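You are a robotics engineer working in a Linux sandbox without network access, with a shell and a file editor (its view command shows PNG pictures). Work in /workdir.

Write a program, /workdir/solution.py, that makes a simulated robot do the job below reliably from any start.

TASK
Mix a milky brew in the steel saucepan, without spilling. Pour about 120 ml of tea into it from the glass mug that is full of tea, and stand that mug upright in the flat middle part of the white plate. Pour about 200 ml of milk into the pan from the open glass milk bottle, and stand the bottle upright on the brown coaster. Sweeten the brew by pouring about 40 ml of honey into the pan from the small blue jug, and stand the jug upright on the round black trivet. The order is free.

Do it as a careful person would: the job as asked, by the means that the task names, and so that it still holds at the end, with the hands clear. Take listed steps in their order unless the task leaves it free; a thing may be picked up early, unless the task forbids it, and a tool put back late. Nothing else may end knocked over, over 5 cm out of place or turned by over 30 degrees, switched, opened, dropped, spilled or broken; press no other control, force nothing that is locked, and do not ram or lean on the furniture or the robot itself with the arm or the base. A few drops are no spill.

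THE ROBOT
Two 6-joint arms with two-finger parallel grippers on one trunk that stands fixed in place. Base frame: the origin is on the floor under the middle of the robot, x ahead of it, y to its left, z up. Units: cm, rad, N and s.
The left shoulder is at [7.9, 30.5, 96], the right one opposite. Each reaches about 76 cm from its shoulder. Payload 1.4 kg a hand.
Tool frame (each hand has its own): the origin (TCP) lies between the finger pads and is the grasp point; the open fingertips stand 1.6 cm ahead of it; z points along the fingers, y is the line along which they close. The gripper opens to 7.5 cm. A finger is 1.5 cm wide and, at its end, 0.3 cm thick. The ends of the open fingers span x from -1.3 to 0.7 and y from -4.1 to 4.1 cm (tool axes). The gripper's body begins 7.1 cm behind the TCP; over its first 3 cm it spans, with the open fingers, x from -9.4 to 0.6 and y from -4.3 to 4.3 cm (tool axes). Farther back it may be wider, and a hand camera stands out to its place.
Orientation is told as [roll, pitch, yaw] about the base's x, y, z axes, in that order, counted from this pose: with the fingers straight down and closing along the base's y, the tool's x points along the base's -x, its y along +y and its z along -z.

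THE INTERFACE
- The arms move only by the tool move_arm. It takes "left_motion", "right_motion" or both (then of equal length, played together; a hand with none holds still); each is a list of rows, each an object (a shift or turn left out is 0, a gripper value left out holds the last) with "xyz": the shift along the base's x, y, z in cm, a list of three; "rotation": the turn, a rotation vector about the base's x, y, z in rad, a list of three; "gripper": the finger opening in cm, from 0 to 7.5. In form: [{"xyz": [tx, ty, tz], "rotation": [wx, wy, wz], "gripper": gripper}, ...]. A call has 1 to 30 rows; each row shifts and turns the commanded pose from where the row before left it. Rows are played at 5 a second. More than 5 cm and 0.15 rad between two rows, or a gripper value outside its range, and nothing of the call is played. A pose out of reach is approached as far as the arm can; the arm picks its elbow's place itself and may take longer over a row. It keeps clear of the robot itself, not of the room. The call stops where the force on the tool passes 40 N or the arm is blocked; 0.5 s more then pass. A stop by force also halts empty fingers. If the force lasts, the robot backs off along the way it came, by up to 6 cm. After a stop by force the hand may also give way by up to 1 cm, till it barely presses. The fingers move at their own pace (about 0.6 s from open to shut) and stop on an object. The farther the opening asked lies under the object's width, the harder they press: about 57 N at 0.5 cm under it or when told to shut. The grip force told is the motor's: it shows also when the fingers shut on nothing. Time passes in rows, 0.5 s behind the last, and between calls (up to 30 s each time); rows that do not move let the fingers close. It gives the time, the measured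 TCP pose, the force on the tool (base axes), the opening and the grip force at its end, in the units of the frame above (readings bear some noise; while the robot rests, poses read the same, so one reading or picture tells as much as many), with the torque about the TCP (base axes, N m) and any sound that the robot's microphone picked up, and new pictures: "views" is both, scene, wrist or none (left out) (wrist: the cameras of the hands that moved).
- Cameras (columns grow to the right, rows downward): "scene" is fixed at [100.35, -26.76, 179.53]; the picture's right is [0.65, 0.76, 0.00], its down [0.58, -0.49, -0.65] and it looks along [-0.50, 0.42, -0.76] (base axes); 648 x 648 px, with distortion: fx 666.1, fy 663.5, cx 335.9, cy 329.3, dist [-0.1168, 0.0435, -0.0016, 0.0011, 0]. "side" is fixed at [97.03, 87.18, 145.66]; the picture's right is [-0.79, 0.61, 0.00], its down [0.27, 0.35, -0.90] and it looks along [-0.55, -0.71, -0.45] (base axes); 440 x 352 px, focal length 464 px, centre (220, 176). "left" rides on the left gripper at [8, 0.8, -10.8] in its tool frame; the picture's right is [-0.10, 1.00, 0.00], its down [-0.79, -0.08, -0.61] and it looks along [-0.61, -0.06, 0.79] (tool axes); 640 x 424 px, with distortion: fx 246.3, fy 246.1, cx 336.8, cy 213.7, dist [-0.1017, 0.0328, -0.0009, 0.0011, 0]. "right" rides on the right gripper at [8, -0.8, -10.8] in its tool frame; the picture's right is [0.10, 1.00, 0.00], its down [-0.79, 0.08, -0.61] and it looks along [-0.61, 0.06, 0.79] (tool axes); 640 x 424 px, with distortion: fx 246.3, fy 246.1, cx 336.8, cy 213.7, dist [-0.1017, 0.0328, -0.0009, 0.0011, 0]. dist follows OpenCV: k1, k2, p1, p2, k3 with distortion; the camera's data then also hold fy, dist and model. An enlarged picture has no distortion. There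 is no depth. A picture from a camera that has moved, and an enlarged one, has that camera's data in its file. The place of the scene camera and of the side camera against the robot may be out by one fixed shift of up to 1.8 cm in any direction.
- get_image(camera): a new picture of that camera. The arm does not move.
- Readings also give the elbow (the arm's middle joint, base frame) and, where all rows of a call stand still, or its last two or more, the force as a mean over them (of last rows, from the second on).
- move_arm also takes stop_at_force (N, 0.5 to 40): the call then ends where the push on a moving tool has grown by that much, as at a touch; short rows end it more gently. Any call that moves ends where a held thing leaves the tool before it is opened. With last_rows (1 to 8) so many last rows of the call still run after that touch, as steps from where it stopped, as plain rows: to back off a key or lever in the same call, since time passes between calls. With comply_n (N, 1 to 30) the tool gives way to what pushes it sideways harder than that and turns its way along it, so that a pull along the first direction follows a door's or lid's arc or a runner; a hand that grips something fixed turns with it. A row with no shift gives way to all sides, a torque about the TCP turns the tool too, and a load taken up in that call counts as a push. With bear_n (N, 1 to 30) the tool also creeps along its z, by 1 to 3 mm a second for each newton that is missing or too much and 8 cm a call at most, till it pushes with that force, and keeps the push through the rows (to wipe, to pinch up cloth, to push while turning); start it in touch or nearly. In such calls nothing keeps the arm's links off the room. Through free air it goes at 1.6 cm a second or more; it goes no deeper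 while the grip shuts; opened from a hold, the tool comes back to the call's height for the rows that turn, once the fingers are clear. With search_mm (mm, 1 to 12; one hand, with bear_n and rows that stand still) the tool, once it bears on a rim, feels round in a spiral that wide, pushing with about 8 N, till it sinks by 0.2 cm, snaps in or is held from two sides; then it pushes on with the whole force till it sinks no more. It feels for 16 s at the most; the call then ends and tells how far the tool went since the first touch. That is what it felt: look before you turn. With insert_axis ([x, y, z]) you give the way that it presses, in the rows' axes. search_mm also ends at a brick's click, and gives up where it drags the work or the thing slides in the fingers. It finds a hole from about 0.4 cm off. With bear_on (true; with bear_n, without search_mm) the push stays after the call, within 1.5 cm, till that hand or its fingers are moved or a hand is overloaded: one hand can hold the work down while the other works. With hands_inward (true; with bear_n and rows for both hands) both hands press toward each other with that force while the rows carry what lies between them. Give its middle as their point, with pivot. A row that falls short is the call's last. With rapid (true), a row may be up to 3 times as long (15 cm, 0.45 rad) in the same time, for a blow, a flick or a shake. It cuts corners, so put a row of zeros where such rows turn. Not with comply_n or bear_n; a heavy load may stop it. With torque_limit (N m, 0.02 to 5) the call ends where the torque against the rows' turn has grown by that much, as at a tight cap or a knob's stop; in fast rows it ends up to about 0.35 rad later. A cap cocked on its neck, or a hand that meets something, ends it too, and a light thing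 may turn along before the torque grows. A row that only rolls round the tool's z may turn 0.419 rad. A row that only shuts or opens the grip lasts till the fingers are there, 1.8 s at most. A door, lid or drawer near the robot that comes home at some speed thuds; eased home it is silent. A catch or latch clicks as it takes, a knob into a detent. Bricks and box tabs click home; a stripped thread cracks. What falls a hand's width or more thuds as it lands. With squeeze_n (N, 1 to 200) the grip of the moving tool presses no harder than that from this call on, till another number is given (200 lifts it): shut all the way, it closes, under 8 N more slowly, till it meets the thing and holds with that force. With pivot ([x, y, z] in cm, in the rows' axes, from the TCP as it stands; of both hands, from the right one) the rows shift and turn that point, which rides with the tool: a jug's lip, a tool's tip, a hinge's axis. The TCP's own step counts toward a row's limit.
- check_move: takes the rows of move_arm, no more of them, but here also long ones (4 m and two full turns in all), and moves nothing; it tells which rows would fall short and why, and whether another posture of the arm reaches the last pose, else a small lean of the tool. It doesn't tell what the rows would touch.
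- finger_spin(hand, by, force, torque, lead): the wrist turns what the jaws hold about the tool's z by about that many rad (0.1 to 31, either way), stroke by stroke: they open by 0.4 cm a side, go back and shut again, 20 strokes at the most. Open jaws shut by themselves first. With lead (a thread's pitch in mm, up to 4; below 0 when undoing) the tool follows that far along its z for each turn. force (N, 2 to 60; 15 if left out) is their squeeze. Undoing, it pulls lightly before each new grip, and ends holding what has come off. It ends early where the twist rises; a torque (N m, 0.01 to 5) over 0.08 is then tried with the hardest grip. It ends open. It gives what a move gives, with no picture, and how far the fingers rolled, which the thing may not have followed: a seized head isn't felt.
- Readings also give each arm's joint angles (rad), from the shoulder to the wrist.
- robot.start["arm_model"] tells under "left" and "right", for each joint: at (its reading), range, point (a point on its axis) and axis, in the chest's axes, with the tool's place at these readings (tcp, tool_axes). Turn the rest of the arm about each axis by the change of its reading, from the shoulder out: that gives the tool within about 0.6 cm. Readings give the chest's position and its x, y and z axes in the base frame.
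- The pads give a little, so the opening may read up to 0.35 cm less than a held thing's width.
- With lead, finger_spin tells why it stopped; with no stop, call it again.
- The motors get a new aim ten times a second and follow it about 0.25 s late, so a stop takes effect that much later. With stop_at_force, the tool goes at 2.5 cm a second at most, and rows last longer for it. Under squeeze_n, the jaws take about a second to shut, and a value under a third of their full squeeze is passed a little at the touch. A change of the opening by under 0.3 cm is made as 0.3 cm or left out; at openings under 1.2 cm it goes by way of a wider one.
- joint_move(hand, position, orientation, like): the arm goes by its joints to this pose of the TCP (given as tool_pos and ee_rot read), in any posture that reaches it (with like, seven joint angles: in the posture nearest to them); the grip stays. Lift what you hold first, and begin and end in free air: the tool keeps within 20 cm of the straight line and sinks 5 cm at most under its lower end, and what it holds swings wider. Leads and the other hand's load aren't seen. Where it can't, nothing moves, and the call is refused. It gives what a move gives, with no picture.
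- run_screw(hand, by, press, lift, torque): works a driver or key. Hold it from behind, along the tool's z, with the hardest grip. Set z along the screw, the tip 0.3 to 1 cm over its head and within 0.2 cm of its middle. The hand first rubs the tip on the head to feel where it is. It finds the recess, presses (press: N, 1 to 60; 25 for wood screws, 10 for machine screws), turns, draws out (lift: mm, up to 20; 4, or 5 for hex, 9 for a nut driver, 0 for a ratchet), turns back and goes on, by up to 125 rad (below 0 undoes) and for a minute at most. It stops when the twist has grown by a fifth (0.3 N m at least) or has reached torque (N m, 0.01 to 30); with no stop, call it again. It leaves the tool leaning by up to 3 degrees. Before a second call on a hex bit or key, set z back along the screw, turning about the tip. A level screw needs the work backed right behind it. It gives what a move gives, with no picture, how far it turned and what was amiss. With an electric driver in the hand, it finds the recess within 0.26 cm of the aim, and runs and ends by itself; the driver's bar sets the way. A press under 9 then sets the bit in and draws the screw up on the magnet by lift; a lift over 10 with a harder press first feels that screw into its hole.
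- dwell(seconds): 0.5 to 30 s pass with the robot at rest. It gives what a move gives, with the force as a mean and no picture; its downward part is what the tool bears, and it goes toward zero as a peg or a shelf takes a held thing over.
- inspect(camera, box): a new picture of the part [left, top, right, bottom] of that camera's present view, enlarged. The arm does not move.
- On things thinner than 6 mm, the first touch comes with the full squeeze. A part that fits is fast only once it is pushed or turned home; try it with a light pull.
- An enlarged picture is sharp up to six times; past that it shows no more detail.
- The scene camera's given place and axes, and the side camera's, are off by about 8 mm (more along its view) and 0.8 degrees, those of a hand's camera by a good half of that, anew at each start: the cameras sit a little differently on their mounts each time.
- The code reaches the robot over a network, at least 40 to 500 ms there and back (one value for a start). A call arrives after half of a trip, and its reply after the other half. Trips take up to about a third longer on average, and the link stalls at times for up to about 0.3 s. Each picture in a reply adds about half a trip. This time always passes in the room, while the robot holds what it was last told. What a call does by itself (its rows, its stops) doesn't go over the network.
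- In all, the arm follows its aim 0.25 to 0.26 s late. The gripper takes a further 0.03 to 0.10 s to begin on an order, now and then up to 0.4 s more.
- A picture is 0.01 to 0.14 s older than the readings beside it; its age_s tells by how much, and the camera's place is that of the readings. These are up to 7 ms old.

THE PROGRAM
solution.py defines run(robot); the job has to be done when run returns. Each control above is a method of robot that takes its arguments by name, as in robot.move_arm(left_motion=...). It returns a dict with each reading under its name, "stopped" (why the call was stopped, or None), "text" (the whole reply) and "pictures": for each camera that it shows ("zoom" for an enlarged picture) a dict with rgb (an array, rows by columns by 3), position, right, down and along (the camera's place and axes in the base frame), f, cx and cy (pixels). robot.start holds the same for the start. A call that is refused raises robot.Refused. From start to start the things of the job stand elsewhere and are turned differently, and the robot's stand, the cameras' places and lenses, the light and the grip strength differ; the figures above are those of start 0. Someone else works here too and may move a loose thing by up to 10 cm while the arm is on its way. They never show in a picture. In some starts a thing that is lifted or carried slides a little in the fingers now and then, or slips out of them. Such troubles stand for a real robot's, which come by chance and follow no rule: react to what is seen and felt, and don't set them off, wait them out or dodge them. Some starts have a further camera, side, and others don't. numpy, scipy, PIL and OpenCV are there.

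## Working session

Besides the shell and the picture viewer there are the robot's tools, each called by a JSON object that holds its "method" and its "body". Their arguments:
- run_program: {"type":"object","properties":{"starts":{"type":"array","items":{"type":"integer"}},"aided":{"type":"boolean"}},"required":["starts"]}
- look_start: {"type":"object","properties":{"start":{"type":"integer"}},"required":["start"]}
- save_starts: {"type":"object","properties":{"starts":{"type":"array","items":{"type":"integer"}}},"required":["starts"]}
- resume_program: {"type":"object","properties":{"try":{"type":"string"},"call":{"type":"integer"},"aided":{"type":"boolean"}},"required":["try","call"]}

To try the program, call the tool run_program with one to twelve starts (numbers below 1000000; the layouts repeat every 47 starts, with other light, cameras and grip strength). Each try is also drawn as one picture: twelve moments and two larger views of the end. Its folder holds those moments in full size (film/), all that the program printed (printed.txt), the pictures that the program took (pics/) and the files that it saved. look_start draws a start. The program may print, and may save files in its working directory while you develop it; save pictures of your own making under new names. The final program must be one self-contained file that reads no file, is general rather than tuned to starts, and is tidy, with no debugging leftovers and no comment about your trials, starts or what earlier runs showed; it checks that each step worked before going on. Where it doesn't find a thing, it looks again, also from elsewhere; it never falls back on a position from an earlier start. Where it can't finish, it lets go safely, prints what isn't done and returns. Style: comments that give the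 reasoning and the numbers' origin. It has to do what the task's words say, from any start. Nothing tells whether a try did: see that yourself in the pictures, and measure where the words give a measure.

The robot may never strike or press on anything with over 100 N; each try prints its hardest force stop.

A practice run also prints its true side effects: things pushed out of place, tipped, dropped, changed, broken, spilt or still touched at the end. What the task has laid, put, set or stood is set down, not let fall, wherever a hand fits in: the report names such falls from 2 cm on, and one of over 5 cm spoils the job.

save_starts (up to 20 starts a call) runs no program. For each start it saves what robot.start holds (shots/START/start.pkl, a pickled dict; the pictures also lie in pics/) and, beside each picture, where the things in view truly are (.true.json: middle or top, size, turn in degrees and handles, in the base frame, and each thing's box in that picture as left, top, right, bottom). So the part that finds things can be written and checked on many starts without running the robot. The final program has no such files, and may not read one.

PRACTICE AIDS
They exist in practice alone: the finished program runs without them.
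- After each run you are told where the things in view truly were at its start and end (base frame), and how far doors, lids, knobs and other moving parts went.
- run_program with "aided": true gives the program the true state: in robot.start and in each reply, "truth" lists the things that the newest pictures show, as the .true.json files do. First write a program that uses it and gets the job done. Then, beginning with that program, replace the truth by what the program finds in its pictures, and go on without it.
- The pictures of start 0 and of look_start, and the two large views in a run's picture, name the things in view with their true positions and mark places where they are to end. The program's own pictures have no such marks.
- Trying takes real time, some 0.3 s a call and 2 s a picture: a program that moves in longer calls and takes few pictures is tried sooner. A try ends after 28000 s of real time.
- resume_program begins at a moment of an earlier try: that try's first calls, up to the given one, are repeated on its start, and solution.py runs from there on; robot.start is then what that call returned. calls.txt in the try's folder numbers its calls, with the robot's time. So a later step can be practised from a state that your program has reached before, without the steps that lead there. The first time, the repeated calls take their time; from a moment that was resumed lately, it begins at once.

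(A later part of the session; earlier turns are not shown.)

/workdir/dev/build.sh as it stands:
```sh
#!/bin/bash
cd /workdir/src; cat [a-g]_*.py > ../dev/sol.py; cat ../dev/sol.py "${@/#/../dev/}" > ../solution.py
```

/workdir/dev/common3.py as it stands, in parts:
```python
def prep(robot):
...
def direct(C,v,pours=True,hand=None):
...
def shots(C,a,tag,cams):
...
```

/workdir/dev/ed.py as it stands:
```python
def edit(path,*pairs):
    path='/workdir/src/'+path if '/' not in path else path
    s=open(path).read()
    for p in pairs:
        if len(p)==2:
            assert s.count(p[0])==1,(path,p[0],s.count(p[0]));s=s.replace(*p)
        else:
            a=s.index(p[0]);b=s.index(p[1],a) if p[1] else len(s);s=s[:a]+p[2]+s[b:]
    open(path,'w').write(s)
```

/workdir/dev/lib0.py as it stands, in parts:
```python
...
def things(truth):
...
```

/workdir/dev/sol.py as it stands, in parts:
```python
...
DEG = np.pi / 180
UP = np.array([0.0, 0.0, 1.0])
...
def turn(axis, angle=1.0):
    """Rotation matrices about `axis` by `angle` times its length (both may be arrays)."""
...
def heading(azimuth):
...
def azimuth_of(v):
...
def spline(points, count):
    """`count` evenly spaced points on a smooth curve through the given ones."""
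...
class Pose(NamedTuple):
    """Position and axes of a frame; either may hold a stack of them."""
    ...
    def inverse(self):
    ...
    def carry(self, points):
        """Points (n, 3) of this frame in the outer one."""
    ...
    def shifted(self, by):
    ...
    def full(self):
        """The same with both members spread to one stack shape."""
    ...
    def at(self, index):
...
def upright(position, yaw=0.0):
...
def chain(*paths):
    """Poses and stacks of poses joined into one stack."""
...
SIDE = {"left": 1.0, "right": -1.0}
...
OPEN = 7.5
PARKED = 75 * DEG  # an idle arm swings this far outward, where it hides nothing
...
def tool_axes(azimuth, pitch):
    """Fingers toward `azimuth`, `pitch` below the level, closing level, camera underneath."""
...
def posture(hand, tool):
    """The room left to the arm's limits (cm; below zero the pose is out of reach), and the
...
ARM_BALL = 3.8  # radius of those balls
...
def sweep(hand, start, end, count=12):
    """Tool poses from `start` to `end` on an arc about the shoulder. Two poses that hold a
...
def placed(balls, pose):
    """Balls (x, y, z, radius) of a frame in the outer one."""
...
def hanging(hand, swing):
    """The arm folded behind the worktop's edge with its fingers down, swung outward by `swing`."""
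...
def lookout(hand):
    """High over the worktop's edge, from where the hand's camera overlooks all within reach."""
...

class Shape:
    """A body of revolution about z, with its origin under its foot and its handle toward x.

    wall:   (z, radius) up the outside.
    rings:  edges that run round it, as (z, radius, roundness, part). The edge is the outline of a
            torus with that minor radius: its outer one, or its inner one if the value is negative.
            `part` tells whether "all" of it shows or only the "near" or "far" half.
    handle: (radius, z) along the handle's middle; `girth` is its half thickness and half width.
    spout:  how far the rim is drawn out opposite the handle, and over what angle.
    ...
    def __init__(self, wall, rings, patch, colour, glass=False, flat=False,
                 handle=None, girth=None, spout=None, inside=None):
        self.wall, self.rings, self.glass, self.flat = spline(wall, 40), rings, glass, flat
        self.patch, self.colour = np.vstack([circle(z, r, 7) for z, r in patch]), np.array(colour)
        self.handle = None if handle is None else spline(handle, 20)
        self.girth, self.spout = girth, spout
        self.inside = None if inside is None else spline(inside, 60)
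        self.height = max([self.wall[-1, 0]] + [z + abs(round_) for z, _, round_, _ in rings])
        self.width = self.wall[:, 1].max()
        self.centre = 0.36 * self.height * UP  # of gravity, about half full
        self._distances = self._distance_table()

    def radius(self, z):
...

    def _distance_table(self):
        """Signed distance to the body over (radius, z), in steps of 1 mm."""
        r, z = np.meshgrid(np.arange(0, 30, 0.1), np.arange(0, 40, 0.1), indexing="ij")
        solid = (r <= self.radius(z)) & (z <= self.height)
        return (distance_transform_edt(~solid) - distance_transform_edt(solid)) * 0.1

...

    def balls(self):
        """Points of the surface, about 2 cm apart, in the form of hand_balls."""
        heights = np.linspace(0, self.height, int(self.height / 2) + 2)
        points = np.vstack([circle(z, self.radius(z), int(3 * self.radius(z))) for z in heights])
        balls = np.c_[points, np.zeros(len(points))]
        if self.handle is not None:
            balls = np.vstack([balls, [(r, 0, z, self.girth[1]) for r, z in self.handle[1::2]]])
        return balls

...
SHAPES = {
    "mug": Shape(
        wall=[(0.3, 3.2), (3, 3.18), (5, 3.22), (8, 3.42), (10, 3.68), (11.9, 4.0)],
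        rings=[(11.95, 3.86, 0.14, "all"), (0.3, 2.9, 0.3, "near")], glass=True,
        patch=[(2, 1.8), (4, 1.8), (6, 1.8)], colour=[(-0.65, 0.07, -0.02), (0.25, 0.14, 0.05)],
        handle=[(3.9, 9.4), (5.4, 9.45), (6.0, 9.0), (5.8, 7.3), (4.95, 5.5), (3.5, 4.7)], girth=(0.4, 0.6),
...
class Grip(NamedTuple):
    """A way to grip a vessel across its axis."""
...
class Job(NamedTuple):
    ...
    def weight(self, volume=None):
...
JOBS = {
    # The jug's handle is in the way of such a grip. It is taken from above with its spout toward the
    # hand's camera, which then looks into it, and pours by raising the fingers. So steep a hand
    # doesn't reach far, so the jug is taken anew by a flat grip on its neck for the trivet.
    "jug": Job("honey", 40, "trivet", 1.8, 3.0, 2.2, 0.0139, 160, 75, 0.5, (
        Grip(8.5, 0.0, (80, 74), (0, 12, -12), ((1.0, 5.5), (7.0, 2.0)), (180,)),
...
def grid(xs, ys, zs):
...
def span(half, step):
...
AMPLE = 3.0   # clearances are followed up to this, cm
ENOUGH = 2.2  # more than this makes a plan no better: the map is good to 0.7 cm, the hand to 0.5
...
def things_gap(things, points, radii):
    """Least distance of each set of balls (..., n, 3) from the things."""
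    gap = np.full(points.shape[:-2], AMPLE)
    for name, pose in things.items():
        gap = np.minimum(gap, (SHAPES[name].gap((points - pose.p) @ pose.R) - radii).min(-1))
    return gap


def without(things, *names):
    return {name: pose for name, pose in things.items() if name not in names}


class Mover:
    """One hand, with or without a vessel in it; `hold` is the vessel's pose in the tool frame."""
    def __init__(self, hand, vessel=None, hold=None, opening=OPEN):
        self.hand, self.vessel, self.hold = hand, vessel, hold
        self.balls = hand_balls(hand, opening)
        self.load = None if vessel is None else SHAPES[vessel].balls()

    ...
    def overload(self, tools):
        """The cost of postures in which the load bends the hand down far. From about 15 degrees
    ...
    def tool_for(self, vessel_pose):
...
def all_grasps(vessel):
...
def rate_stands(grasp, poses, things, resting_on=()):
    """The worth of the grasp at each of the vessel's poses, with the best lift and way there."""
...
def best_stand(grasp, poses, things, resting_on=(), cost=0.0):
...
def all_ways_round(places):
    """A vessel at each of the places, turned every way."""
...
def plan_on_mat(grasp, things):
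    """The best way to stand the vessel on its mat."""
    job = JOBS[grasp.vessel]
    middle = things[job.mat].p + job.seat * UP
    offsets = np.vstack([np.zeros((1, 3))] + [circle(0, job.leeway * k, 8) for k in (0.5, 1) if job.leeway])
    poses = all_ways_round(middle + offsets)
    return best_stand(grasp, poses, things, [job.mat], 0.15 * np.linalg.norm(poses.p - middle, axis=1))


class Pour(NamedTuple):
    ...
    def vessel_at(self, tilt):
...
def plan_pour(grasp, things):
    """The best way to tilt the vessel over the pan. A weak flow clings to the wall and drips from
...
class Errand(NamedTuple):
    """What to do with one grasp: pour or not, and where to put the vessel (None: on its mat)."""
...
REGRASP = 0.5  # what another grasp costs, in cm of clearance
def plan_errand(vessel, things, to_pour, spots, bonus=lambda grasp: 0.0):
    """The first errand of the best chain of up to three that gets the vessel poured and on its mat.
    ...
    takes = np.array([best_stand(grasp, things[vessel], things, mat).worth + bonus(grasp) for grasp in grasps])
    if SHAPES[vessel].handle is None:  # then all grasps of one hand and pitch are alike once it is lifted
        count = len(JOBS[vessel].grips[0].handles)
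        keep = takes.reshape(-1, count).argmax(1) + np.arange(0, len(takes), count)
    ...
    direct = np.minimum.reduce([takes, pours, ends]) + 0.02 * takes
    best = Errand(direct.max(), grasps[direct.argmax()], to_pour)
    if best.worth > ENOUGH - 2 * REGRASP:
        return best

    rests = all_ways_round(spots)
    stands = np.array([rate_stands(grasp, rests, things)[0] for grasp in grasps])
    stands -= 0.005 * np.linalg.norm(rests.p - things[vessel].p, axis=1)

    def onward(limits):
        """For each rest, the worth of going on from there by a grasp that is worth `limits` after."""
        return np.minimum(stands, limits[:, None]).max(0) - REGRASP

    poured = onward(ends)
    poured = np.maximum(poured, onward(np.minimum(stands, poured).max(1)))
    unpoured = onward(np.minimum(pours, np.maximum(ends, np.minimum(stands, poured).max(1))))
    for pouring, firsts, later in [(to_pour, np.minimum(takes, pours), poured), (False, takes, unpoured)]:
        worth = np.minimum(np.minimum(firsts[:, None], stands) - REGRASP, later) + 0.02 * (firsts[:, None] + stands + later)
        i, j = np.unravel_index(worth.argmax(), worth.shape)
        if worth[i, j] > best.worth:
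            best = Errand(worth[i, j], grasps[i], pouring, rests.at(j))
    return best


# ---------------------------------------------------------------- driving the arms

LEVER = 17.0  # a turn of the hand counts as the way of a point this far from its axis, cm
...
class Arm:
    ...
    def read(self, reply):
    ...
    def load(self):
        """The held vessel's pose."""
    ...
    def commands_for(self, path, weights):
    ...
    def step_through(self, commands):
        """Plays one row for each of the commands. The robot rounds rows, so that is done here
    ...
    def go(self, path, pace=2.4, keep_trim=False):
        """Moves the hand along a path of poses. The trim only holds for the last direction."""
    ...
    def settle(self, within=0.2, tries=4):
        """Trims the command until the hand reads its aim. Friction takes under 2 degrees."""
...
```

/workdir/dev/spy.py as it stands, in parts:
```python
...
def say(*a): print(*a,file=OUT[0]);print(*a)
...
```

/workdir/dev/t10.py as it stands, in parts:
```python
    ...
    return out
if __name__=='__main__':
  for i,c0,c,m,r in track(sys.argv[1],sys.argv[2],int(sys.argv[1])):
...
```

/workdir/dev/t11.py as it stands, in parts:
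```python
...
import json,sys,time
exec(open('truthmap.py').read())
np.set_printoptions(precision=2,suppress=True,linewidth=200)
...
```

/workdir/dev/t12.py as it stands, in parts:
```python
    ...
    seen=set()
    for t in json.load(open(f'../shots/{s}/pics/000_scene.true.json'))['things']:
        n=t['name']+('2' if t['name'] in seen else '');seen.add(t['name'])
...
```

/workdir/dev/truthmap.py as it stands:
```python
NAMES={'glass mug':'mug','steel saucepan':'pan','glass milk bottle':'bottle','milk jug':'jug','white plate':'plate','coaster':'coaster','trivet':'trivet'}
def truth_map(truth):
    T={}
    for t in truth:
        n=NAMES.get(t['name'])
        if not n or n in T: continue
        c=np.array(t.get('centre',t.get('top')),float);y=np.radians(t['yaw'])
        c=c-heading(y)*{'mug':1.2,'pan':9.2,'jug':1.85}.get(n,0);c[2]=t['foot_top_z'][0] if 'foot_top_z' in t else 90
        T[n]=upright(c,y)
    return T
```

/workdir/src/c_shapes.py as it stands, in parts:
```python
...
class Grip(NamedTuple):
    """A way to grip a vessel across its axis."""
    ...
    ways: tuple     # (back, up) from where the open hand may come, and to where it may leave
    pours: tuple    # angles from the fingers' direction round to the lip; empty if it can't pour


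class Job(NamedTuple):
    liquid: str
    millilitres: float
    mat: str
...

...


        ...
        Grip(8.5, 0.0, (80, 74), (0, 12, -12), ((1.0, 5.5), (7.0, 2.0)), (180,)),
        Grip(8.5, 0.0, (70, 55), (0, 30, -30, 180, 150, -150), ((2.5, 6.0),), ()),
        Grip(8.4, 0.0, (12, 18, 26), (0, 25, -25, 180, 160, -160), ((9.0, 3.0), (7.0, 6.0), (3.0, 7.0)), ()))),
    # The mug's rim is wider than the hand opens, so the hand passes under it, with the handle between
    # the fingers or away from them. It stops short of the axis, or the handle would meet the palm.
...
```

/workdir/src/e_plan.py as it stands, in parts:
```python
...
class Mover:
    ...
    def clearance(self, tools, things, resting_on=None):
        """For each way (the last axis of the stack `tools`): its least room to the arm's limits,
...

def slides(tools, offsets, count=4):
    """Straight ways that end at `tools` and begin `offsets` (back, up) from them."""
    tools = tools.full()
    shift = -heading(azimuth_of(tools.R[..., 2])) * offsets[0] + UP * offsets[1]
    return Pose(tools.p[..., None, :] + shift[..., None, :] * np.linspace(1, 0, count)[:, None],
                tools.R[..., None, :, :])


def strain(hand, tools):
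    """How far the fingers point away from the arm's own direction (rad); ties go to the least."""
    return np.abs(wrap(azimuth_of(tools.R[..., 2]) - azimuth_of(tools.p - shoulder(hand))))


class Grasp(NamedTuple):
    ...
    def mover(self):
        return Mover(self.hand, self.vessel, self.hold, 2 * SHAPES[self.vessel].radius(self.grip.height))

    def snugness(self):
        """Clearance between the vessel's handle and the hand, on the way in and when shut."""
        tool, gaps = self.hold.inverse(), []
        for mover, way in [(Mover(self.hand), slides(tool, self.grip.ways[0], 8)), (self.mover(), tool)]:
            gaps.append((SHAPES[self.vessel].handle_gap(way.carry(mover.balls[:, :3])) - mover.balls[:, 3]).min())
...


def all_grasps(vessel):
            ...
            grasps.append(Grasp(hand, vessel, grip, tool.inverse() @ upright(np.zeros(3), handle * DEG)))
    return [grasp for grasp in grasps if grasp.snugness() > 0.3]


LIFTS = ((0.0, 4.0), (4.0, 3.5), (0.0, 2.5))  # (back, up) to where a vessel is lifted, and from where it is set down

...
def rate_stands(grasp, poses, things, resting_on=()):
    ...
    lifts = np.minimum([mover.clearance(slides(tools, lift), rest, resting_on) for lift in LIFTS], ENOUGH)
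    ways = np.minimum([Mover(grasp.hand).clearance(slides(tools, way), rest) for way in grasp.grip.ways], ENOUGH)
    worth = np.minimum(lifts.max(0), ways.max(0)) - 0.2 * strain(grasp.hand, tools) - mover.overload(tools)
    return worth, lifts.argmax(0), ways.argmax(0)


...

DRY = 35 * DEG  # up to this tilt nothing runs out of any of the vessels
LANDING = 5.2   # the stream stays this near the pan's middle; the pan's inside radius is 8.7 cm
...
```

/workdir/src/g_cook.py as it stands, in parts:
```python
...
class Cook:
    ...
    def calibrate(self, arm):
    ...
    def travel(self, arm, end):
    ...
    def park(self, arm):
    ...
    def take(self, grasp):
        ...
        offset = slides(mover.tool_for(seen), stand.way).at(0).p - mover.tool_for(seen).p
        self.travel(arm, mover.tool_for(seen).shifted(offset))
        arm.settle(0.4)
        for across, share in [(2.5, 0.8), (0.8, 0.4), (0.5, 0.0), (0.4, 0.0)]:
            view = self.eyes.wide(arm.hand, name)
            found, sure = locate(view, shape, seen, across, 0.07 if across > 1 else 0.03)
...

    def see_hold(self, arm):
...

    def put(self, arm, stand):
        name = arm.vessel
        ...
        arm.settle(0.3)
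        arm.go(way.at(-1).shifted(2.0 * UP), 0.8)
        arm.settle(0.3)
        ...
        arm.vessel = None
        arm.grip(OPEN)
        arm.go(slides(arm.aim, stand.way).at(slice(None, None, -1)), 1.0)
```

```bash
cd /workdir/dev; export OMP_NUM_THREADS=1 OPENBLAS_NUM_THREADS=1; python3 - <<'E'
from ed import edit
edit('c_shapes.py',
("        self._distances = self._distance_table()\n","        self._to_body, self._to_handle = self._distance_tables()\n"),
("    def _distance_table(self):","    def balls(self):",'''    def _distance_tables(self):
        """Signed distance to the body, and distance to the handle's middle, over (radius, z) in mm."""
        r, z = np.mgrid[:400, :400] / 10
        solid, off_handle = (r <= self.radius(z)) & (z <= self.height), np.ones(r.shape, bool)
        if self.handle is not None:
            off_handle[tuple((10 * spline(self.handle, 200)).round().astype(int).T)] = False
        return (distance_transform_edt(~solid) - distance_transform_edt(solid)) / 10, distance_transform_edt(off_handle) / 10

    def handle_gap(self, points):
        """Distance of points (in the shape's frame) from the handle."""
        if self.handle is None:
            return np.full(points.shape[:-1], np.inf)
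        (thick, wide), (x, y, z) = self.girth, np.moveaxis(points, -1, 0)
        aside = np.maximum(np.abs(y) - (wide - thick), 0)
        return np.sqrt(self._to_handle[in_mm(x), in_mm(z)] ** 2 + np.minimum(x, 0) ** 2 + aside ** 2) - thick

    def body_gap(self, points):
        return self._to_body[in_mm(np.hypot(points[..., 0], points[..., 1])), in_mm(points[..., 2])]

'''),
("class Shape:",'''def in_mm(length):
    return np.clip(10 * length + 0.5, 0, 399).astype(int)


class Shape:'''),
('"trivet", 1.8, 3.0,','"trivet", 1.8, 4.2,'))
edit('e_plan.py',
("    gap = np.full(points.shape[:-2], AMPLE)","def without",'''    gaps, radii = np.full(points.shape[:-1], AMPLE), np.broadcast_to(radii, points.shape[:-1])
    for name, pose in things.items():
        shape, own = SHAPES[name], placed(SHAPES[name].balls, pose)
        margin = AMPLE + radii.max(initial=0) + 1.5
        near = points[..., 2] < own[:, 2].max() + margin
        for axis in (0, 1):
            near &= (points[..., axis] > own[:, axis].min() - margin) & (points[..., axis] < own[:, axis].max() + margin)
        local = (points[near] - pose.p) @ pose.R
        gaps[near] = np.minimum(gaps[near], np.minimum(shape.body_gap(local), shape.handle_gap(local)) - radii[near])
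    return gaps.min(-1)


'''),
("    best = Errand(direct.max()",None,'''    best = Errand(direct.max(), grasps[direct.argmax()], to_pour)
    if best.worth > ENOUGH - 2 * REGRASP:
        return best

    rests = all_ways_round(spots)
    stands = np.array([rate_stands(grasp, rests, things)[0] for grasp in grasps])
    stands -= 0.005 * np.linalg.norm(rests.p - things[vessel].p, axis=1)

    def onward(limits):
        """For each rest, the worth of going on from there by a grasp that is worth `limits` after."""
        return np.minimum(stands, limits[:, None]).max(0)

    finish = onward(ends)
    again = np.minimum(stands, finish).max(1)  # for each grasp: to another rest, and from there to the mat
    chains = [(to_pour, 1, finish), (to_pour, 2, onward(again))]
    if to_pour:
        chains += [(False, 1, onward(np.minimum(pours, ends))), (False, 2, onward(np.minimum(pours, again)))]
    for pouring, regrasps, later in chains:
        firsts = (np.minimum(takes, pours) if pouring else takes)[:, None]
        worth = np.minimum(np.minimum(firsts, stands), later) + 0.02 * (firsts + stands + later) / 3 - REGRASP * regrasps
        i, j = np.unravel_index(worth.argmax(), worth.shape)
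        if worth[i, j] > best.worth:
            best = Errand(worth[i, j], grasps[i], pouring, rests.at(j))
    return best
'''),
("np.linalg.norm(poses.p - middle, axis=1))","np.linalg.norm(poses.p - middle, axis=1) ** 2)"),
("[job.mat], 0.15 *","[job.mat], 0.04 *"),
("for k in (0.5, 1) if","for k in (0.6, 1) if"))
edit('c_shapes.py',("    def balls(self):","    def _surface_balls(self):"),("        self._to_body, self._to_handle =","        self.balls = self._surface_balls()\n        self._to_body, self._to_handle ="))
E
sed -i 's/\.balls()/.balls/g' ../src/*.py; grep -n "\.gap(" ../src/*.py; ./build.sh; cat > t4.py <<'E'
from sol import *
import json,sys,time
exec(open('truthmap.py').read())
np.set_printoptions(precision=1,suppress=True,linewidth=200)
def tm(s): return truth_map(json.load(open(f'../shots/{s}/pics/000_scene.true.json'))['things'])
def gs(g):
    t=g.hold.inverse();return f"{g.hand[0]}{-np.degrees(np.arcsin(t.R[2,2])):.0f}/{-np.degrees(azimuth_of(t.R[:,2])):.0f}"
if __name__=='__main__':
  for s in eval(sys.argv[1]):
    T=tm(s);T0=dict(T);out=f'{s:2d}';t0=time.time()
    for v in sys.argv[2].split(','):
        todo=True;spots=np.vstack([T0['jug'].p+grid([0],span(24,6),[0]),T0['mug'].p,T0['mug'].p-[6,0,0]])
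        for k in range(4):
            e=plan_errand(v,T,todo,spots);st=best_stand(e.grasp,T[v],T)
            out+=f' | {v[0]} {gs(e.grasp)} t{st.worth:.1f}'
            if e.pours: P=plan_pour(e.grasp,T);out+=f' P{P.worth:.1f}';todo=False
            if e.rest_at is None: m=plan_on_mat(e.grasp,T);T[v]=m.pose;out+=f' M{m.worth:.1f}';break
            T[v]=e.rest_at
    print(out,f'{time.time()-t0:.0f}s',flush=True)
E
(timeout 560 python3 t4.py "[1,2,4,5,7,8,10,11,12,14,17,18,20]" jug > /tmp/a.txt &  timeout 560 python3 t4.py "[23,25,30,35,36,37,38,39,41,42,44,45,46]" jug > /tmp/b.txt; wait); cat /tmp/a.txt /tmp/b.txt
```

```text
 1 | j l55/-30 t2.1 | j l74/-0 t0.8 P0.2 | j r12/-25 t1.1 M1.9 16s
 2 | j r18/25 t2.2 | j l74/12 t1.7 P1.4 | j r18/-25 t2.1 M2.1 15s
 4 | j l55/150 t2.1 | j l74/12 t-0.0 P1.0 | j l12/25 t1.2 M-0.1 16s
 5 | j l55/-30 t2.0 | j l74/12 t2.1 P1.4 | j r18/-25 t2.1 M2.1 16s
 7 | j r18/25 t2.2 | j l74/12 t1.9 P1.4 | j r18/-25 t2.1 M2.1 16s
 8 | j r74/-0 t2.1 P-0.0 | j r18/-25 t2.1 M2.1 10s
10 | j r18/25 t2.1 | j l74/12 t2.0 P1.4 | j r18/-25 t2.1 M2.1 16s
11 | j l74/-12 t1.3 P1.0 | j l12/-25 t1.2 M-0.1 10s
12 | j l74/-12 t2.0 P0.7 | j r12/-25 t1.1 M0.1 10s
14 | j l74/-0 t2.0 P0.1 | j r12/-25 t1.1 M1.2 10s
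17 | j l18/-25 t2.1 | j r74/-0 t0.4 P-0.0 | j r18/25 t2.1 M2.1 18s
18 | j r18/-160 t2.2 | j l74/-0 t0.7 P0.1 | j r12/-25 t1.1 M1.2 18s
20 | j l55/-30 t2.0 | j l74/12 t2.1 P1.4 | j r18/-25 t2.1 M2.1 17s
23 | j r55/-150 t2.2 | j l74/-0 t0.9 P0.2 | j r18/-25 t2.0 M2.1 16s
25 | j l26/-25 t2.1 | j r74/-0 t0.4 P-0.0 | j r18/-25 t2.1 M2.1 15s
30 | j r18/-160 t2.2 | j l80/-12 t1.4 P1.9 | j r12/-25 t1.3 M1.9 16s
35 | j r18/25 t2.2 | j l74/12 t0.5 P1.0 | j l12/25 t1.2 M-0.1 16s
36 | j l74/12 t2.1 P1.4 | j r18/-25 t2.0 M2.1 9s
37 | j l74/-12 t1.9 P1.1 | j r18/-25 t2.0 M2.1 10s
38 | j r18/25 t2.2 | j l74/12 t2.0 P1.4 | j r18/-25 t2.1 M2.1 15s
39 | j l26/-25 t2.1 | j r80/-12 t2.0 P1.9 | j r26/-0 t2.2 M2.2 15s
41 | j l74/-12 t0.3 P1.2 | j r12/-0 t1.1 M0.3 11s
42 | j l74/-0 t1.5 P0.2 | j r18/-25 t2.0 M2.1 10s
44 | j l74/-0 t2.0 P0.8 | j r12/-25 t1.1 M0.6 10s
45 | j r18/180 t2.0 | j l80/-12 t1.7 P1.9 | j r18/-25 t2.0 M1.8 17s
46 | j l18/-25 t2.1 | j r74/-0 t0.8 P-0.0 | j r18/-25 t2.1 M2.1 18s
```

```bash
cd /workdir/dev; export OMP_NUM_THREADS=1 OPENBLAS_NUM_THREADS=1; cat > t14.py <<'E'
from t4 import *
import sol
ways=((9.0, 3.0), (7.0, 6.0), (3.0, 7.0),(6,1))
opts={'neck':Grip(8.4,0,(8,12,18,26),(0,25,-25,180),ways,()),'short':Grip(8.8,0.8,(8,12,18,26),(0,25,-25,180),ways,()),
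 'handle':Grip(7.0,6.0,(18,26,34,42),(180,),ways,())}
for s in (4,11,12,44,14,41,1):
    T=tm(s);del T['mug'];out=f'{s:2d} {T["pan"].p[:2]} {np.degrees(azimuth_of(T["pan"].R[:,0])):.0f} {T["trivet"].p[:2]}'
    for k,g in opts.items():
        JOBS['jug']=JOBS['jug']._replace(grips=(g,))
        for hand in SIDE:
            res=[(plan_on_mat(x,T),x) for x in all_grasps('jug') if x.hand==hand]
            if res:
                m,x=max(res,key=lambda r:r[0].worth);out+=f' | {k} {gs(x)} {m.worth:.1f} off{np.linalg.norm((m.pose.p-T["trivet"].p)[:2]):.1f}'
    print(out)
E
python3 t14.py; python3 -c "
import json
for t in json.load(open('../shots/4/pics/000_scene.true.json'))['things']:
    if t['name'] in('milk jug','glass mug','trivet','steel saucepan'):print(t)"
```

```text
 4 [62.  30.2] -90 [75.  7.] | neck l26/-0 0.3 off4.2 | neck r8/-0 -0.3 off4.2 | short l18/-0 0.2 off2.5 | short r8/-0 -0.1 off4.2 | handle l26/180 0.1 off2.5 | handle r18/180 0.1 off2.5
11 [62.  30.2] -90 [75.  7.] | neck l26/-0 0.3 off4.2 | neck r8/-0 -0.3 off4.2 | short l18/-0 0.2 off2.5 | short r8/25 0.2 off4.2 | handle l26/180 0.1 off2.5 | handle r18/180 0.1 off2.5
12 [62.  25.2] -90 [75.  2.] | neck l12/180 -0.1 off0.0 | neck r12/25 0.1 off4.2 | short l18/25 0.2 off2.5 | short r12/-0 0.7 off2.5 | handle l18/180 -0.2 off0.0 | handle r18/180 0.5 off2.5
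44 [62.  25.2] -90 [75.  2.] | neck l12/180 -0.1 off0.0 | neck r8/-0 0.7 off4.2 | short l18/25 0.2 off2.5 | short r8/-0 1.1 off2.5 | handle l18/180 -0.2 off0.0 | handle r18/180 0.5 off2.5
14 [62.  20.2] -90 [75. -3.] | neck l18/-0 -0.4 off4.2 | neck r8/-0 1.5 off2.5 | short l12/25 -0.2 off2.5 | short r8/-0 1.6 off2.5 | handle l18/180 -0.3 off0.0 | handle r18/180 0.5 off2.5
41 [57.  20.2] -90 [77.4  0.8] | neck l8/-25 0.5 off2.5 | neck r8/25 1.3 off4.2 | short l8/-25 0.9 off2.5 | short r8/25 1.5 off4.2 | handle l18/180 -0.3 off2.5 | handle r18/180 1.9 off2.5
 1 [57.   5.2] -90 [ 77.1 -11.6] | neck l8/-0 -4.8 off4.2 | neck r8/25 2.2 off0.0 | short l8/-0 -3.8 off4.2 | short r8/-0 2.2 off0.0 | handle l18/180 -0.7 off4.2 | handle r18/180 2.1 off0.0
{'name': 'glass mug', 'centre': [56.1, 10.9, 96.1], 'size': [10.4, 8.0, 12.1], 'yaw': -135.0, 'tilt': 0, 'foot_top_z': [90.0, 102.1], 'box': [228, 228, 291, 318]}
{'name': 'steel saucepan', 'centre': [62.0, 21.0, 96.2], 'size': [37.2, 18.8, 12.4], 'yaw': -90.0, 'tilt': 0, 'foot_top_z': [90.0, 102.4], 'handles': [[62.0, 10.0, 100.8]], 'box': [135, 208, 281, 430]}
{'name': 'milk jug', 'centre': [44.3, 31.1, 95.0], 'size': [11.5, 7.5, 10.0], 'yaw': 115.0, 'tilt': 0, 'foot_top_z': [90.0, 100.0], 'handles': [[42.1, 36.0, 96.4]], 'box': [310, 317, 365, 403]}
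{'name': 'trivet', 'top': [75.0, 7.0, 91.8], 'size': [11.6, 11.6], 'yaw': -90.0}
```

```bash
cd /workdir/dev; export OMP_NUM_THREADS=1 OPENBLAS_NUM_THREADS=1; cat > t15.py <<'E'
from t4 import *
T=tm(4);del T['mug'];del T['jug'];P=SHAPES
def parts(hand,grip,pitch,handle):
    tool = Pose(np.array([-grip[1], 0, grip[0]]), tool_axes(0, pitch * DEG));hold=tool.inverse() @ upright(np.zeros(3), handle * DEG)
    m=Mover(hand,'jug',hold,6 if grip[1]<2 else 1.2)
    offs=grid(span(4.5,1.5),span(4.5,1.5),[0]);offs=offs[np.linalg.norm(offs,axis=1)<4.8]
    poses=chain(upright((T['trivet'].p+1.8*UP+offs)[:,None],np.arange(-60,61,5)*DEG+handle*DEG));tools=m.tool_for(poses)
    room,arm=posture(hand,tools);pts=tools.carry(m.balls[:,:3])
    g=np.array([room,things_gap(T,arm,ARM_BALL),things_gap(T,pts,m.balls[:,3]),(pts[...,2]-m.balls[:,3]-90).min(-1)])
    i=g.min(0).argmax();print(hand[0],grip,pitch,g[:,i],'off',(poses.p[i]-T['trivet'].p)[:2],'az',round(np.degrees(azimuth_of(tools.R[i][:,2]))),'ovl',m.overload(tools)[i].round(1))
for hand in SIDE:
  for grip,handle in (((8.4,0),0),((8.8,.8),0),((7,6),180)):
    for pitch in (8,12,18,26,34): parts(hand,grip,pitch,handle)
E
python3 t15.py
```

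```text
l (8.4, 0) 8 [2.  3.  2.  1.7] off [-1.5  1.5] az -50 ovl 0.0
l (8.4, 0) 12 [1.7 3.  1.4 2.7] off [1.5 4.5] az -25 ovl 0.0
l (8.4, 0) 18 [4.  3.  0.4 4.1] off [-3.  3.] az 0 ovl 0.0
l (8.4, 0) 26 [1.8 3.  1.1 6. ] off [-4.5  1.5] az -5 ovl 0.0
l (8.4, 0) 34 [-2.1  3.   1.5  8. ] off [-4.5  1.5] az -20 ovl 0.0
l (8.8, 0.8) 8 [2.3 3.  2.1 2.1] off [1.5 3. ] az -35 ovl 0.0
l (8.8, 0.8) 12 [1.2 3.  1.3 3.1] off [1.5 1.5] az -30 ovl 0.0
l (8.8, 0.8) 18 [2.8 3.  1.  4.5] off [-3.  3.] az 10 ovl 0.0
l (8.8, 0.8) 26 [1.8 3.  1.7 6.4] off [-3.  3.] az -10 ovl 0.0
l (8.8, 0.8) 34 [-1.2  3.   1.4  8.4] off [-4.5  1.5] az -20 ovl 0.0
l (7, 6) 8 [1.4 3.  1.  0.3] off [ 0.  -4.5] az -60 ovl 0.0
l (7, 6) 12 [1.9 3.  1.4 1.3] off [ 3. -3.] az -45 ovl 0.0
l (7, 6) 18 [0.5 3.  0.6 2.7] off [ 4.5 -1.5] az -35 ovl 0.0
l (7, 6) 26 [4.6 3.  0.9 4.6] off [1.5 4.5] az -20 ovl 0.0
l (7, 6) 34 [1.3 3.  1.3 6.6] off [0. 3.] az -25 ovl 0.0
r (8.4, 0) 8 [0.7 3.  0.9 1.7] off [-1.5 -4.5] az 25 ovl 0.0
r (8.4, 0) 12 [-0.   3.   0.   2.7] off [-3. -3.] az 35 ovl 0.0
r (8.4, 0) 18 [-1.4  3.  -0.2  4.1] off [-4.5 -1.5] az 30 ovl 0.0
r (8.4, 0) 26 [-5.4  3.   0.6  6. ] off [-4.5 -1.5] az 30 ovl 0.0
r (8.4, 0) 34 [-9.9  3.   1.4  8. ] off [-4.5 -1.5] az 30 ovl 0.0
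r (8.8, 0.8) 8 [0.8 3.  0.5 2.1] off [-1.5 -4.5] az 40 ovl 0.0
r (8.8, 0.8) 12 [0.3 3.  0.8 3.1] off [-1.5 -4.5] az 25 ovl 0.0
r (8.8, 0.8) 18 [-0.5  3.  -0.3  4.5] off [-4.5 -1.5] az 30 ovl 0.0
r (8.8, 0.8) 26 [-4.5  3.   0.5  6.4] off [-4.5 -1.5] az 30 ovl 0.0
r (8.8, 0.8) 34 [-9.   3.   1.3  8.4] off [-4.5 -1.5] az 30 ovl 0.0
r (7, 6) 8 [1.1 3.  0.4 0.3] off [3. 0.] az 30 ovl 0.1
r (7, 6) 12 [0.7 3.  0.1 1.3] off [ 3.  -1.5] az 25 ovl 0.0
r (7, 6) 18 [7.  3.  0.8 2.7] off [-4.5 -1.5] az 40 ovl 0.0
r (7, 6) 26 [2.5 3.  1.9 4.6] off [-3. -3.] az 35 ovl 0.0
r (7, 6) 34 [-0.7  3.  -0.8  6.6] off [-4.5 -1.5] az 30 ovl 0.0
```

```bash
cd /workdir/dev; export OMP_NUM_THREADS=1 OPENBLAS_NUM_THREADS=1; python3 - <<'E'
from ed import edit
edit('c_shapes.py',
("    pours: tuple    # angles","\n\nclass Job",'''    pours: tuple = ()  # angles from the fingers' direction round to the lip; empty if it can't pour
    width: float = 6.5  # of what lies between the pads
    cost: float = 0.0   # of its being less firm than others, in cm of clearance

    def opening(self):
        return min(self.width + 2.6, OPEN)
'''),
("        Grip(8.5, 0.0, (70, 55)","    # The mug's rim",'''        Grip(8.5, 0.0, (70, 55), (0, 30, -30, 180, 150, -150), ((2.5, 6.0),)),
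        Grip(8.4, 0.0, (12, 18, 26), (0, 25, -25, 180, 160, -160), ((9.0, 3.0), (7.0, 6.0), (3.0, 7.0))),
        Grip(7.0, 6.0, (20, 26), (180,), ((5.0, 1.0), (3.5, 3.5)), width=1.2, cost=0.6))),
'''))
edit('e_plan.py',
("def slides(tools, offsets, count=4):","def strain",'''def slides(tools, offsets, count=4):
    """Straight ways that end at `tools` and begin `offsets` (back, up) from them. With a third
    number, the fingers begin raised by so many degrees, and are as they should be 2/3 along."""
    tools, (back, up, raised) = tools.full(), (*offsets, 0)[:3]
    shares, azimuth = np.linspace(1, 0, count), azimuth_of(tools.R[..., None, :, 2])
    return Pose(tools.p[..., None, :] + (up * UP - back * heading(azimuth)) * shares[:, None],
                turn(heading(azimuth - np.pi / 2), raised * DEG * np.maximum(1.5 * shares - 0.5, 0)) @ tools.R[..., None, :, :])


'''),
("        return Mover(self.hand, self.vessel, self.hold, 2 * SHAPES[self.vessel].radius(self.grip.height))\n",
'''        return Mover(self.hand, self.vessel, self.hold, self.grip.width)

    def opened(self):
        return Mover(self.hand, opening=self.grip.opening())
'''),
("[(Mover(self.hand), slides(tool, self.grip.ways[0], 8)), (self.mover(), tool)]","[(self.opened(), slides(tool, self.grip.ways[0], 8)), (self.mover(), tool)]"),
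("if grasp.snugness() > 0.3]","if grasp.grip.width < 2 or grasp.snugness() > 0.3]"),
("Mover(grasp.hand).clearance(slides","grasp.opened().clearance(slides"),
("LIFTS = ((0.0, 4.0), (4.0, 3.5), (0.0, 2.5))  # (back, up) to","LIFTS = ((0.0, 4.0), (4.0, 3.5), (0.0, 4.0, 12), (2.0, 3.5, 12))  # (back, up, raised) to"),
("- mover.overload(tools)\n    return worth,","- mover.overload(tools)\n    return worth - grasp.grip.cost,"),
("DRY = 35 * DEG","DRY = 39 * DEG"))
edit('c_shapes.py',("((7.0, 2.0)), (180,)),".replace("((7","(7"),"(7.0, 2.0)), (180,), 6.1),"))
E
./build.sh; (timeout 560 python3 t4.py "[1,2,4,8,11,12,14,17,18]" jug > /tmp/a.txt &  timeout 560 python3 t4.py "[23,25,30,35,39,41,42,44,46]" jug > /tmp/b.txt; wait); cat /tmp/a.txt /tmp/b.txt
```

```text
 1 | j l55/-30 t2.1 | j l74/12 t2.1 P1.4 | j r12/-25 t1.3 M1.9 18s
 2 | j r18/-0 t2.1 | j l80/-12 t2.0 P1.9 | j r18/-25 t2.0 M2.1 22s
 4 | j r12/25 t0.4 | j l74/-0 t1.0 P1.1 | j r20/180 t0.7 M0.3 22s
 8 | j r74/-12 t2.0 P1.4 | j r18/-25 t2.1 M2.1 13s
11 | j l74/-12 t1.3 P1.1 | j r20/180 t1.2 M0.4 14s
12 | j l74/-12 t2.0 P1.1 | j r26/180 t1.4 M0.8 14s
14 | j l74/-0 t2.0 P1.1 | j r12/-25 t1.1 M1.2 14s
17 | j l55/-30 t2.1 | j r74/-12 t1.4 P1.4 | j r18/-25 t2.1 M2.1 22s
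18 | j r18/-160 t2.2 | j l74/12 t1.6 P1.4 | j r12/-25 t1.2 M1.2 18s
23 | j l55/-30 t2.1 | j l74/12 t1.7 P1.4 | j r18/-25 t2.0 M2.1 23s
25 | j l26/-25 t2.1 | j r74/-12 t2.0 P1.4 | j r18/-25 t2.2 M2.1 23s
30 | j r18/-160 t2.2 | j l80/-12 t2.0 P1.9 | j l18/-0 t2.2 M1.3 22s
35 | j r18/25 t2.2 | j l74/-0 t1.9 P1.1 | j r20/180 t0.8 M0.3 22s
39 | j l26/-25 t2.1 | j r80/-12 t2.0 P1.9 | j r26/-0 t2.2 M2.2 21s
41 | j r18/-160 t2.2 | j l80/-12 t1.4 P1.9 | j r20/180 t1.3 M1.0 23s
42 | j l74/12 t1.2 P1.4 | j r18/-25 t2.1 M2.1 13s
44 | j l74/-12 t2.0 P1.1 | j r26/180 t1.4 M0.8 13s
46 | j l18/-25 t2.1 | j r74/-12 t1.5 P1.4 | j r18/-25 t2.2 M2.1 22s
```

```bash
cd /workdir/dev; export OMP_NUM_THREADS=1 OPENBLAS_NUM_THREADS=1; cat show.py; python3 - <<'E'
from ed import edit
edit('g_cook.py',
("        self.travel(arm, mover.tool_for(seen).shifted(offset))\n","        self.travel(arm, mover.tool_for(seen).shifted(offset))\n        if arm.opening > grasp.grip.opening() + 0.3:\n            arm.grip(grasp.grip.opening())\n"),
("    def put(self, arm, stand):","    def put(self, arm, stand, opening=OPEN):"),
("        arm.go(way.at(-1).shifted(2.0 * UP), 0.8)","        arm.go(way.at(slice(1, -1)), 0.8)"),
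("        arm.grip(OPEN)","        arm.grip(opening)"))
E
cat > p7.py <<'E'
def tru(robot,v):
    t=[t for t in robot.raw if NAMES.get(t['name'])==v]
    return (t[0]['centre'],t[0]['yaw'],t[0]['tilt']) if t else None
def tip(C,a,P,tilts,V):
    path=a.mover().tool_for(P.vessel_at(np.array(tilts)*DEG));a.aim=path.at(-1);a.weight=JOBS[a.vessel].weight(V)
    a.step_through(a.commands_for(path,a.weight))
def main(robot):
    C=prep(robot);T=C.things;v='jug';todo=True;spots=T[v].p+grid([0],span(24,6),[0])
    for a in C.arms.values():
        a.go(sweep(a.hand,a.aim,lookout(a.hand)));C.calibrate(a);a.go(sweep(a.hand,a.aim,hanging(a.hand,PARKED)))
    for leg in range(4):
        robot.get_image(camera='scene');T.update(robot.truth)
        e=plan_errand(v,T,todo,spots);g=e.grasp;a=C.arms[g.hand];say('leg',g.hand,g.grip[:3],round(e.worth,1),e.pours)
        a.go(sweep(a.hand,a.aim,lookout(a.hand)))
        C.take(g);say('held',a.opening,tru(robot,v),a.load().p,np.degrees(np.arccos(a.load().R[2,2])))
        if e.pours:
            todo=False;P=plan_pour(g._replace(hold=a.hold),T);t0=P.tilts[0]/DEG
            C.travel(a,a.mover().tool_for(P.vessel_at(P.tilts[0])));a.settle(.3);shots(C,a,'gauge',[a.hand,'scene']);say('first',t0,tru(robot,v))
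            a.go(a.mover().tool_for(P.vessel_at(np.linspace(t0,39,6)*DEG)),1.6);a.settle(.3)
            for th in range(39,64,4):
                tip(C,a,P,[th-2,th,th,th,th,th,th,th] if th>39 else [th],160);shots(C,a,f'tilt{th}',[a.hand,'scene']);say(th,round(a.time,1),round(np.degrees(np.arccos(a.load().R[2,2])),1),tru(robot,v)[2],end='; ')
            tip(C,a,P,[57,51,45,39,39,39],120);shots(C,a,'back',[a.hand,'scene']);robot.dwell(seconds=3);shots(C,a,'back',[a.hand])
            a.go(a.mover().tool_for(P.vessel_at(np.linspace(39,t0,6)*DEG)),1.6);shots(C,a,'gauge',[a.hand,'scene']);C.see_hold(a)
        g=g._replace(hold=a.hold)
        st=plan_on_mat(g,T) if e.rest_at is None else best_stand(g,e.rest_at,T)
        C.put(a,st,g.grip.opening());robot.get_image(camera='scene');say('\nput',st.pose.p,round(np.degrees(azimuth_of(st.pose.R[:,0]))),tru(robot,v))
        C.park(a);a.grip(OPEN)
        if e.rest_at is None: break
E
./build.sh spy.py common3.py p7.py
```

```text
from sol import *
import pickle,sys,glob
np.set_printoptions(precision=2,suppress=True,linewidth=200)
def last(s): return sorted(glob.glob(f'/workdir/runs/*_start{s}'))[-1] if str(s).isdigit() else glob.glob(f'/workdir/runs/{s}*')[0]
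def logs(s): return pickle.load(open(last(s)+'/log.pkl','rb'))
def view(d):
    c=Pose(*d['cam']);v=View(dict(rgb=cv2.imdecode(d['jpg'],1),position=c.p,right=c.R[:,0],down=c.R[:,1],along=c.R[:,2],f=d['focal'][0],fy=d['focal'][1],cx=d['centre'][0]+.5,cy=d['centre'][1]+.5,dist=d['dist']))
    v.white=d['white'];v.screens=d['screens'].astype(float);return v
def dots(im,v,P,col,r=1.2):
    for u in v.project(P):
        if np.abs(u).max()<3000: cv2.circle(im,(int(u[0]*16),int(u[1]*16)),int(r*16),col,-1,cv2.LINE_AA,4)
def drawn(v,items=(),marks=None):
    im=v.rgb[:,:,::-1].copy()
    for n,p in items:
        P,_=seen_outline(v,SHAPES[n],p);ok=v.sees(P);dots(im,v,P[ok],(0,255,0));dots(im,v,P[~ok],(0,0,255),.8)
    if marks is not None: dots(im,v,np.array(marks),(255,255,0),1)
    return im[::-1,::-1].copy() if v.camera.R[2,1]>0.05 else im
def sheet(items,cols=4,w=480,out='/workdir/viz/m.png'):
    from mont import montage
    montage([(t,im[:,:,::-1]) for t,im in items],out,cols,w)
def pic(d,over=True): return drawn(view(d),[(d['name'],Pose(*d['pose']))] if over and d['pose'] is not None else [],d.get('marks') if over else None)
if __name__=='__main__':
    items=[]
    for s in sys.argv[1].split(','):
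        L,V=logs(s);sel=sys.argv[2] if len(sys.argv)>2 else ''
        if sel=='?': print([(i,d['tag'],d['name']) for i,d in enumerate(V)]);continue
        idx=eval(sel) if sel[:1] in '[r' and sel[:2]!='re' and sel[:2]!='ri' and sel else [i for i,d in enumerate(V) if __import__('re').search(sel,f"{d['tag']} {d['name']}")]
        items+=[(f"{s}/{i} {V[i]['tag']}",pic(V[i],len(sys.argv)<6)) for i in idx if i<len(V)]
    if items: sheet(items[:40],*[int(a) for a in sys.argv[3:5]])
```

{"method": "run_program", "body": {"starts": [0,11], "aided": true}}

```text
start 0: the program ran to its end; ended at 88 s after 41 calls; force stops 0; side effects: milk jug tipped; milk jug is still touched; picture: runs/019_start0/film.png
truly, at the start (base frame, cm): glass mug middle [51.1, 5.9, 96.1], turned -135.0 degrees; steel saucepan middle [57.0, 16.0, 96.2], turned -90.0 degrees; white plate top [44.9, -16.2, 90.8], turned -97.0 degrees; glass milk bottle middle [61.6, 47.4, 99.4], turned 92.0 degrees; coaster top [46.0, 52.7, 90.6], turned -179.0 degrees; milk jug middle [40.3, 22.8, 95.0], turned 63.0 degrees; trivet top [70.0, 2.0, 91.8], turned -90.0 degrees; teaspoon middle [45.0, -40.0, 90.7], turned 0.0 degrees; white plate middle [44.9, -16.2, 91.0], turned -97.0 degrees; coaster middle [46.0, 52.7, 90.3], turned -179.0 degrees; tea cupboard drawer middle [59.2, -37.5, 77.9], slid to 0.0 (shut 0.0, open 47.5); top drawer unit drawer middle [59.1, 25.0, 77.9], slid to 0.0 (shut 0.0, open 47.5); tea strainer middle [66.5, -25.0, 92.4], turned 82.0 degrees; second drawer unit drawer middle [59.1, 25.0, 63.5], slid to 0.0 (shut 0.0, open 47.5); ginger slice middle [69.8, -49.2, 91.7], turned -90.0 degrees; ginger slice middle [68.2, -53.7, 91.7], turned -43.0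 degrees
truly, at the end (base frame, cm): glass mug middle [51.1, 5.9, 96.1], turned -135.0 degrees; steel saucepan middle [57.0, 16.0, 96.2], turned -90.0 degrees; white plate top [44.9, -16.2, 90.8], turned -97.0 degrees; glass milk bottle middle [61.6, 47.4, 99.4], turned 92.0 degrees; coaster top [46.0, 52.7, 90.6], turned -179.0 degrees; milk jug middle [61.2, 25.2, 107.6], turned 0.0 degrees; trivet top [70.0, 2.0, 91.8], turned -90.0 degrees; trivet middle [70.0, 2.0, 90.9], turned -90.0 degrees; dried flower middle [87.7, 32.3, 90.6], turned -90.0 degrees; coaster middle [46.0, 52.7, 90.3], turned -179.0 degrees; teaspoon middle [45.0, -40.0, 90.7], turned 0.0 degrees; dried flower middle [94.6, 32.8, 90.6], turned -90.0 degrees; honey dipper middle [92.7, 10.2, 90.8], turned -132.0 degrees; wooden spoon middle [78.0, 56.5, 90.8], turned 2.0 degrees; gold jar lid middle [82.0, -9.5, 99.2], turned -102.0 degrees; honey jar middle [82.0, -9.5, 94.8], turned -102.0 degrees
truly, parts that move: tea cupboard drawer slides from 0 (shut) to 475 (open) mm: 0 at the start, 0 to 0 on the way, 0 at the end; top drawer unit drawer slides from 0 (shut) to 475 (open) mm: 0 at the start, 0 to 0 on the way, 0 at the end; second drawer unit drawer slides from 0 (shut) to 475 (open) mm: 0 at the start, 0 to 0 on the way, 0 at the end
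leg left (8.5, 0.0, (80, 74)) 1.4 True
held 6.24 ([40.5, 23.4, 99.0], 64.0, 11) [40.09 22.32 93.51] 4.969018651220368
first 14.999999999999998 ([44.7, 26.6, 107.5], 0.0, 21)
Traceback (most recent call last):
  File "solution.py", line 1363, in run
    try: (globals().get('main') or _run)(Spy(robot))
         ~~~~~~~~~~~~~~~~~~~~~~~~~~~~~~~^^^^^^^^^^^^
  File "solution.py", line 1398, in main
    tip(C,a,P,[th-2,th,th,th,th,th,th,th] if th>39 else [th],160);shots(C,a,f'tilt{th}',[a.hand,'scene']);say(th,round(a.time,1),round(np.degrees(np.arccos(a.load().R[2,2])),1),tru(robot,v)[2],end='; ')
                                                                                                          ~~~^^^^^^^^^^^^^^^^^^^^^^^^^^^^^^^^^^^^^^^^^^^^^^^^^^^^^^^^^^^^^^^^^^^^^^^^^^^^^^^^^^^^^^^^^^^^^
TypeError: say() got an unexpected keyword argument 'end'

start 11: the program ran to its end; ended at 81 s after 43 calls; force stops 0; side effects: milk jug tipped; milk jug is still touched; picture: runs/019_start11/film.png
truly, at the start (base frame, cm): glass mug middle [56.1, 10.9, 96.1], turned -135.0 degrees; steel saucepan middle [62.0, 21.0, 96.2], turned -90.0 degrees; white plate top [51.6, -16.3, 90.8], turned 12.0 degrees; glass milk bottle middle [59.0, 49.0, 99.4], turned 93.0 degrees; coaster top [45.1, 47.2, 90.6], turned -106.0 degrees; milk jug middle [43.4, 30.5, 95.0], turned -81.0 degrees; trivet top [75.0, 7.0, 91.8], turned -90.0 degrees; teaspoon middle [50.0, -35.0, 90.7], turned 0.0 degrees; white plate middle [51.6, -16.3, 91.0], turned 12.0 degrees; coaster middle [45.1, 47.2, 90.3], turned -106.0 degrees; tea cupboard drawer middle [64.2, -32.5, 77.9], slid to 0.0 (shut 0.0, open 47.5); top drawer unit drawer middle [64.1, 30.0, 77.9], slid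 to 0.0 (shut 0.0, open 47.5); second drawer unit drawer middle [64.1, 30.0, 63.5], slid to 0.0 (shut 0.0, open 47.5); tea strainer middle [71.5, -20.0, 92.4], turned 82.0 degrees
truly, at the end (base frame, cm): glass mug middle [56.1, 10.9, 96.1], turned -135.0 degrees; steel saucepan middle [62.0, 21.0, 96.2], turned -90.0 degrees; white plate top [51.6, -16.3, 90.8], turned 12.0 degrees; glass milk bottle middle [59.0, 49.0, 99.4], turned 93.0 degrees; coaster top [45.1, 47.2, 90.6], turned -106.0 degrees; milk jug middle [66.3, 30.2, 106.6], turned 2.0 degrees; trivet top [75.0, 7.0, 91.8], turned -90.0 degrees; coaster middle [45.1, 47.2, 90.3], turned -106.0 degrees; top drawer unit drawer middle [64.1, 30.0, 77.9], slid to 0.0 (shut 0.0, open 47.5); trivet middle [75.0, 7.0, 90.9], turned -90.0 degrees; dried flower middle [92.7, 37.3, 90.6], turned -90.0 degrees; dried flower middle [99.6, 37.8, 90.6], turned -90.0 degrees; honey dipper middle [97.7, 15.2, 90.8], turned -132.0 degrees; wooden spoon middle [83.0, 61.5, 90.8], turned 2.0 degrees; gold jar lid middle [87.0, -4.5, 99.2], turned -102.0 degrees; teaspoon middle [50.0, -35.0, 90.7], turned 0.0 degrees
truly, parts that move: tea cupboard drawer slides from 0 (shut) to 475 (open) mm: 0 at the start, 0 to 0 on the way, 0 at the end; top drawer unit drawer slides from 0 (shut) to 475 (open) mm: 0 at the start, 0 to 0 on the way, 0 at the end; second drawer unit drawer slides from 0 (shut) to 475 (open) mm: 0 at the start, 0 to 0 on the way, 0 at the end
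leg left (8.5, 0.0, (80, 74)) -0.1 True
held 5.96 ([43.8, 30.0, 98.4], -80.0, 11) [44.29 31.05 93.19] 7.247974612739451
first 14.999999999999998 ([49.4, 30.1, 106.6], 2.0, 18)
Traceback (most recent call last):
  File "solution.py", line 1363, in run
    try: (globals().get('main') or _run)(Spy(robot))
         ~~~~~~~~~~~~~~~~~~~~~~~~~~~~~~~^^^^^^^^^^^^
  File "solution.py", line 1398, in main
    tip(C,a,P,[th-2,th,th,th,th,th,th,th] if th>39 else [th],160);shots(C,a,f'tilt{th}',[a.hand,'scene']);say(th,round(a.time,1),round(np.degrees(np.arccos(a.load().R[2,2])),1),tru(robot,v)[2],end='; ')
                                                                                                          ~~~^^^^^^^^^^^^^^^^^^^^^^^^^^^^^^^^^^^^^^^^^^^^^^^^^^^^^^^^^^^^^^^^^^^^^^^^^^^^^^^^^^^^^^^^^^^^^
TypeError: say() got an unexpected keyword argument 'end'
```

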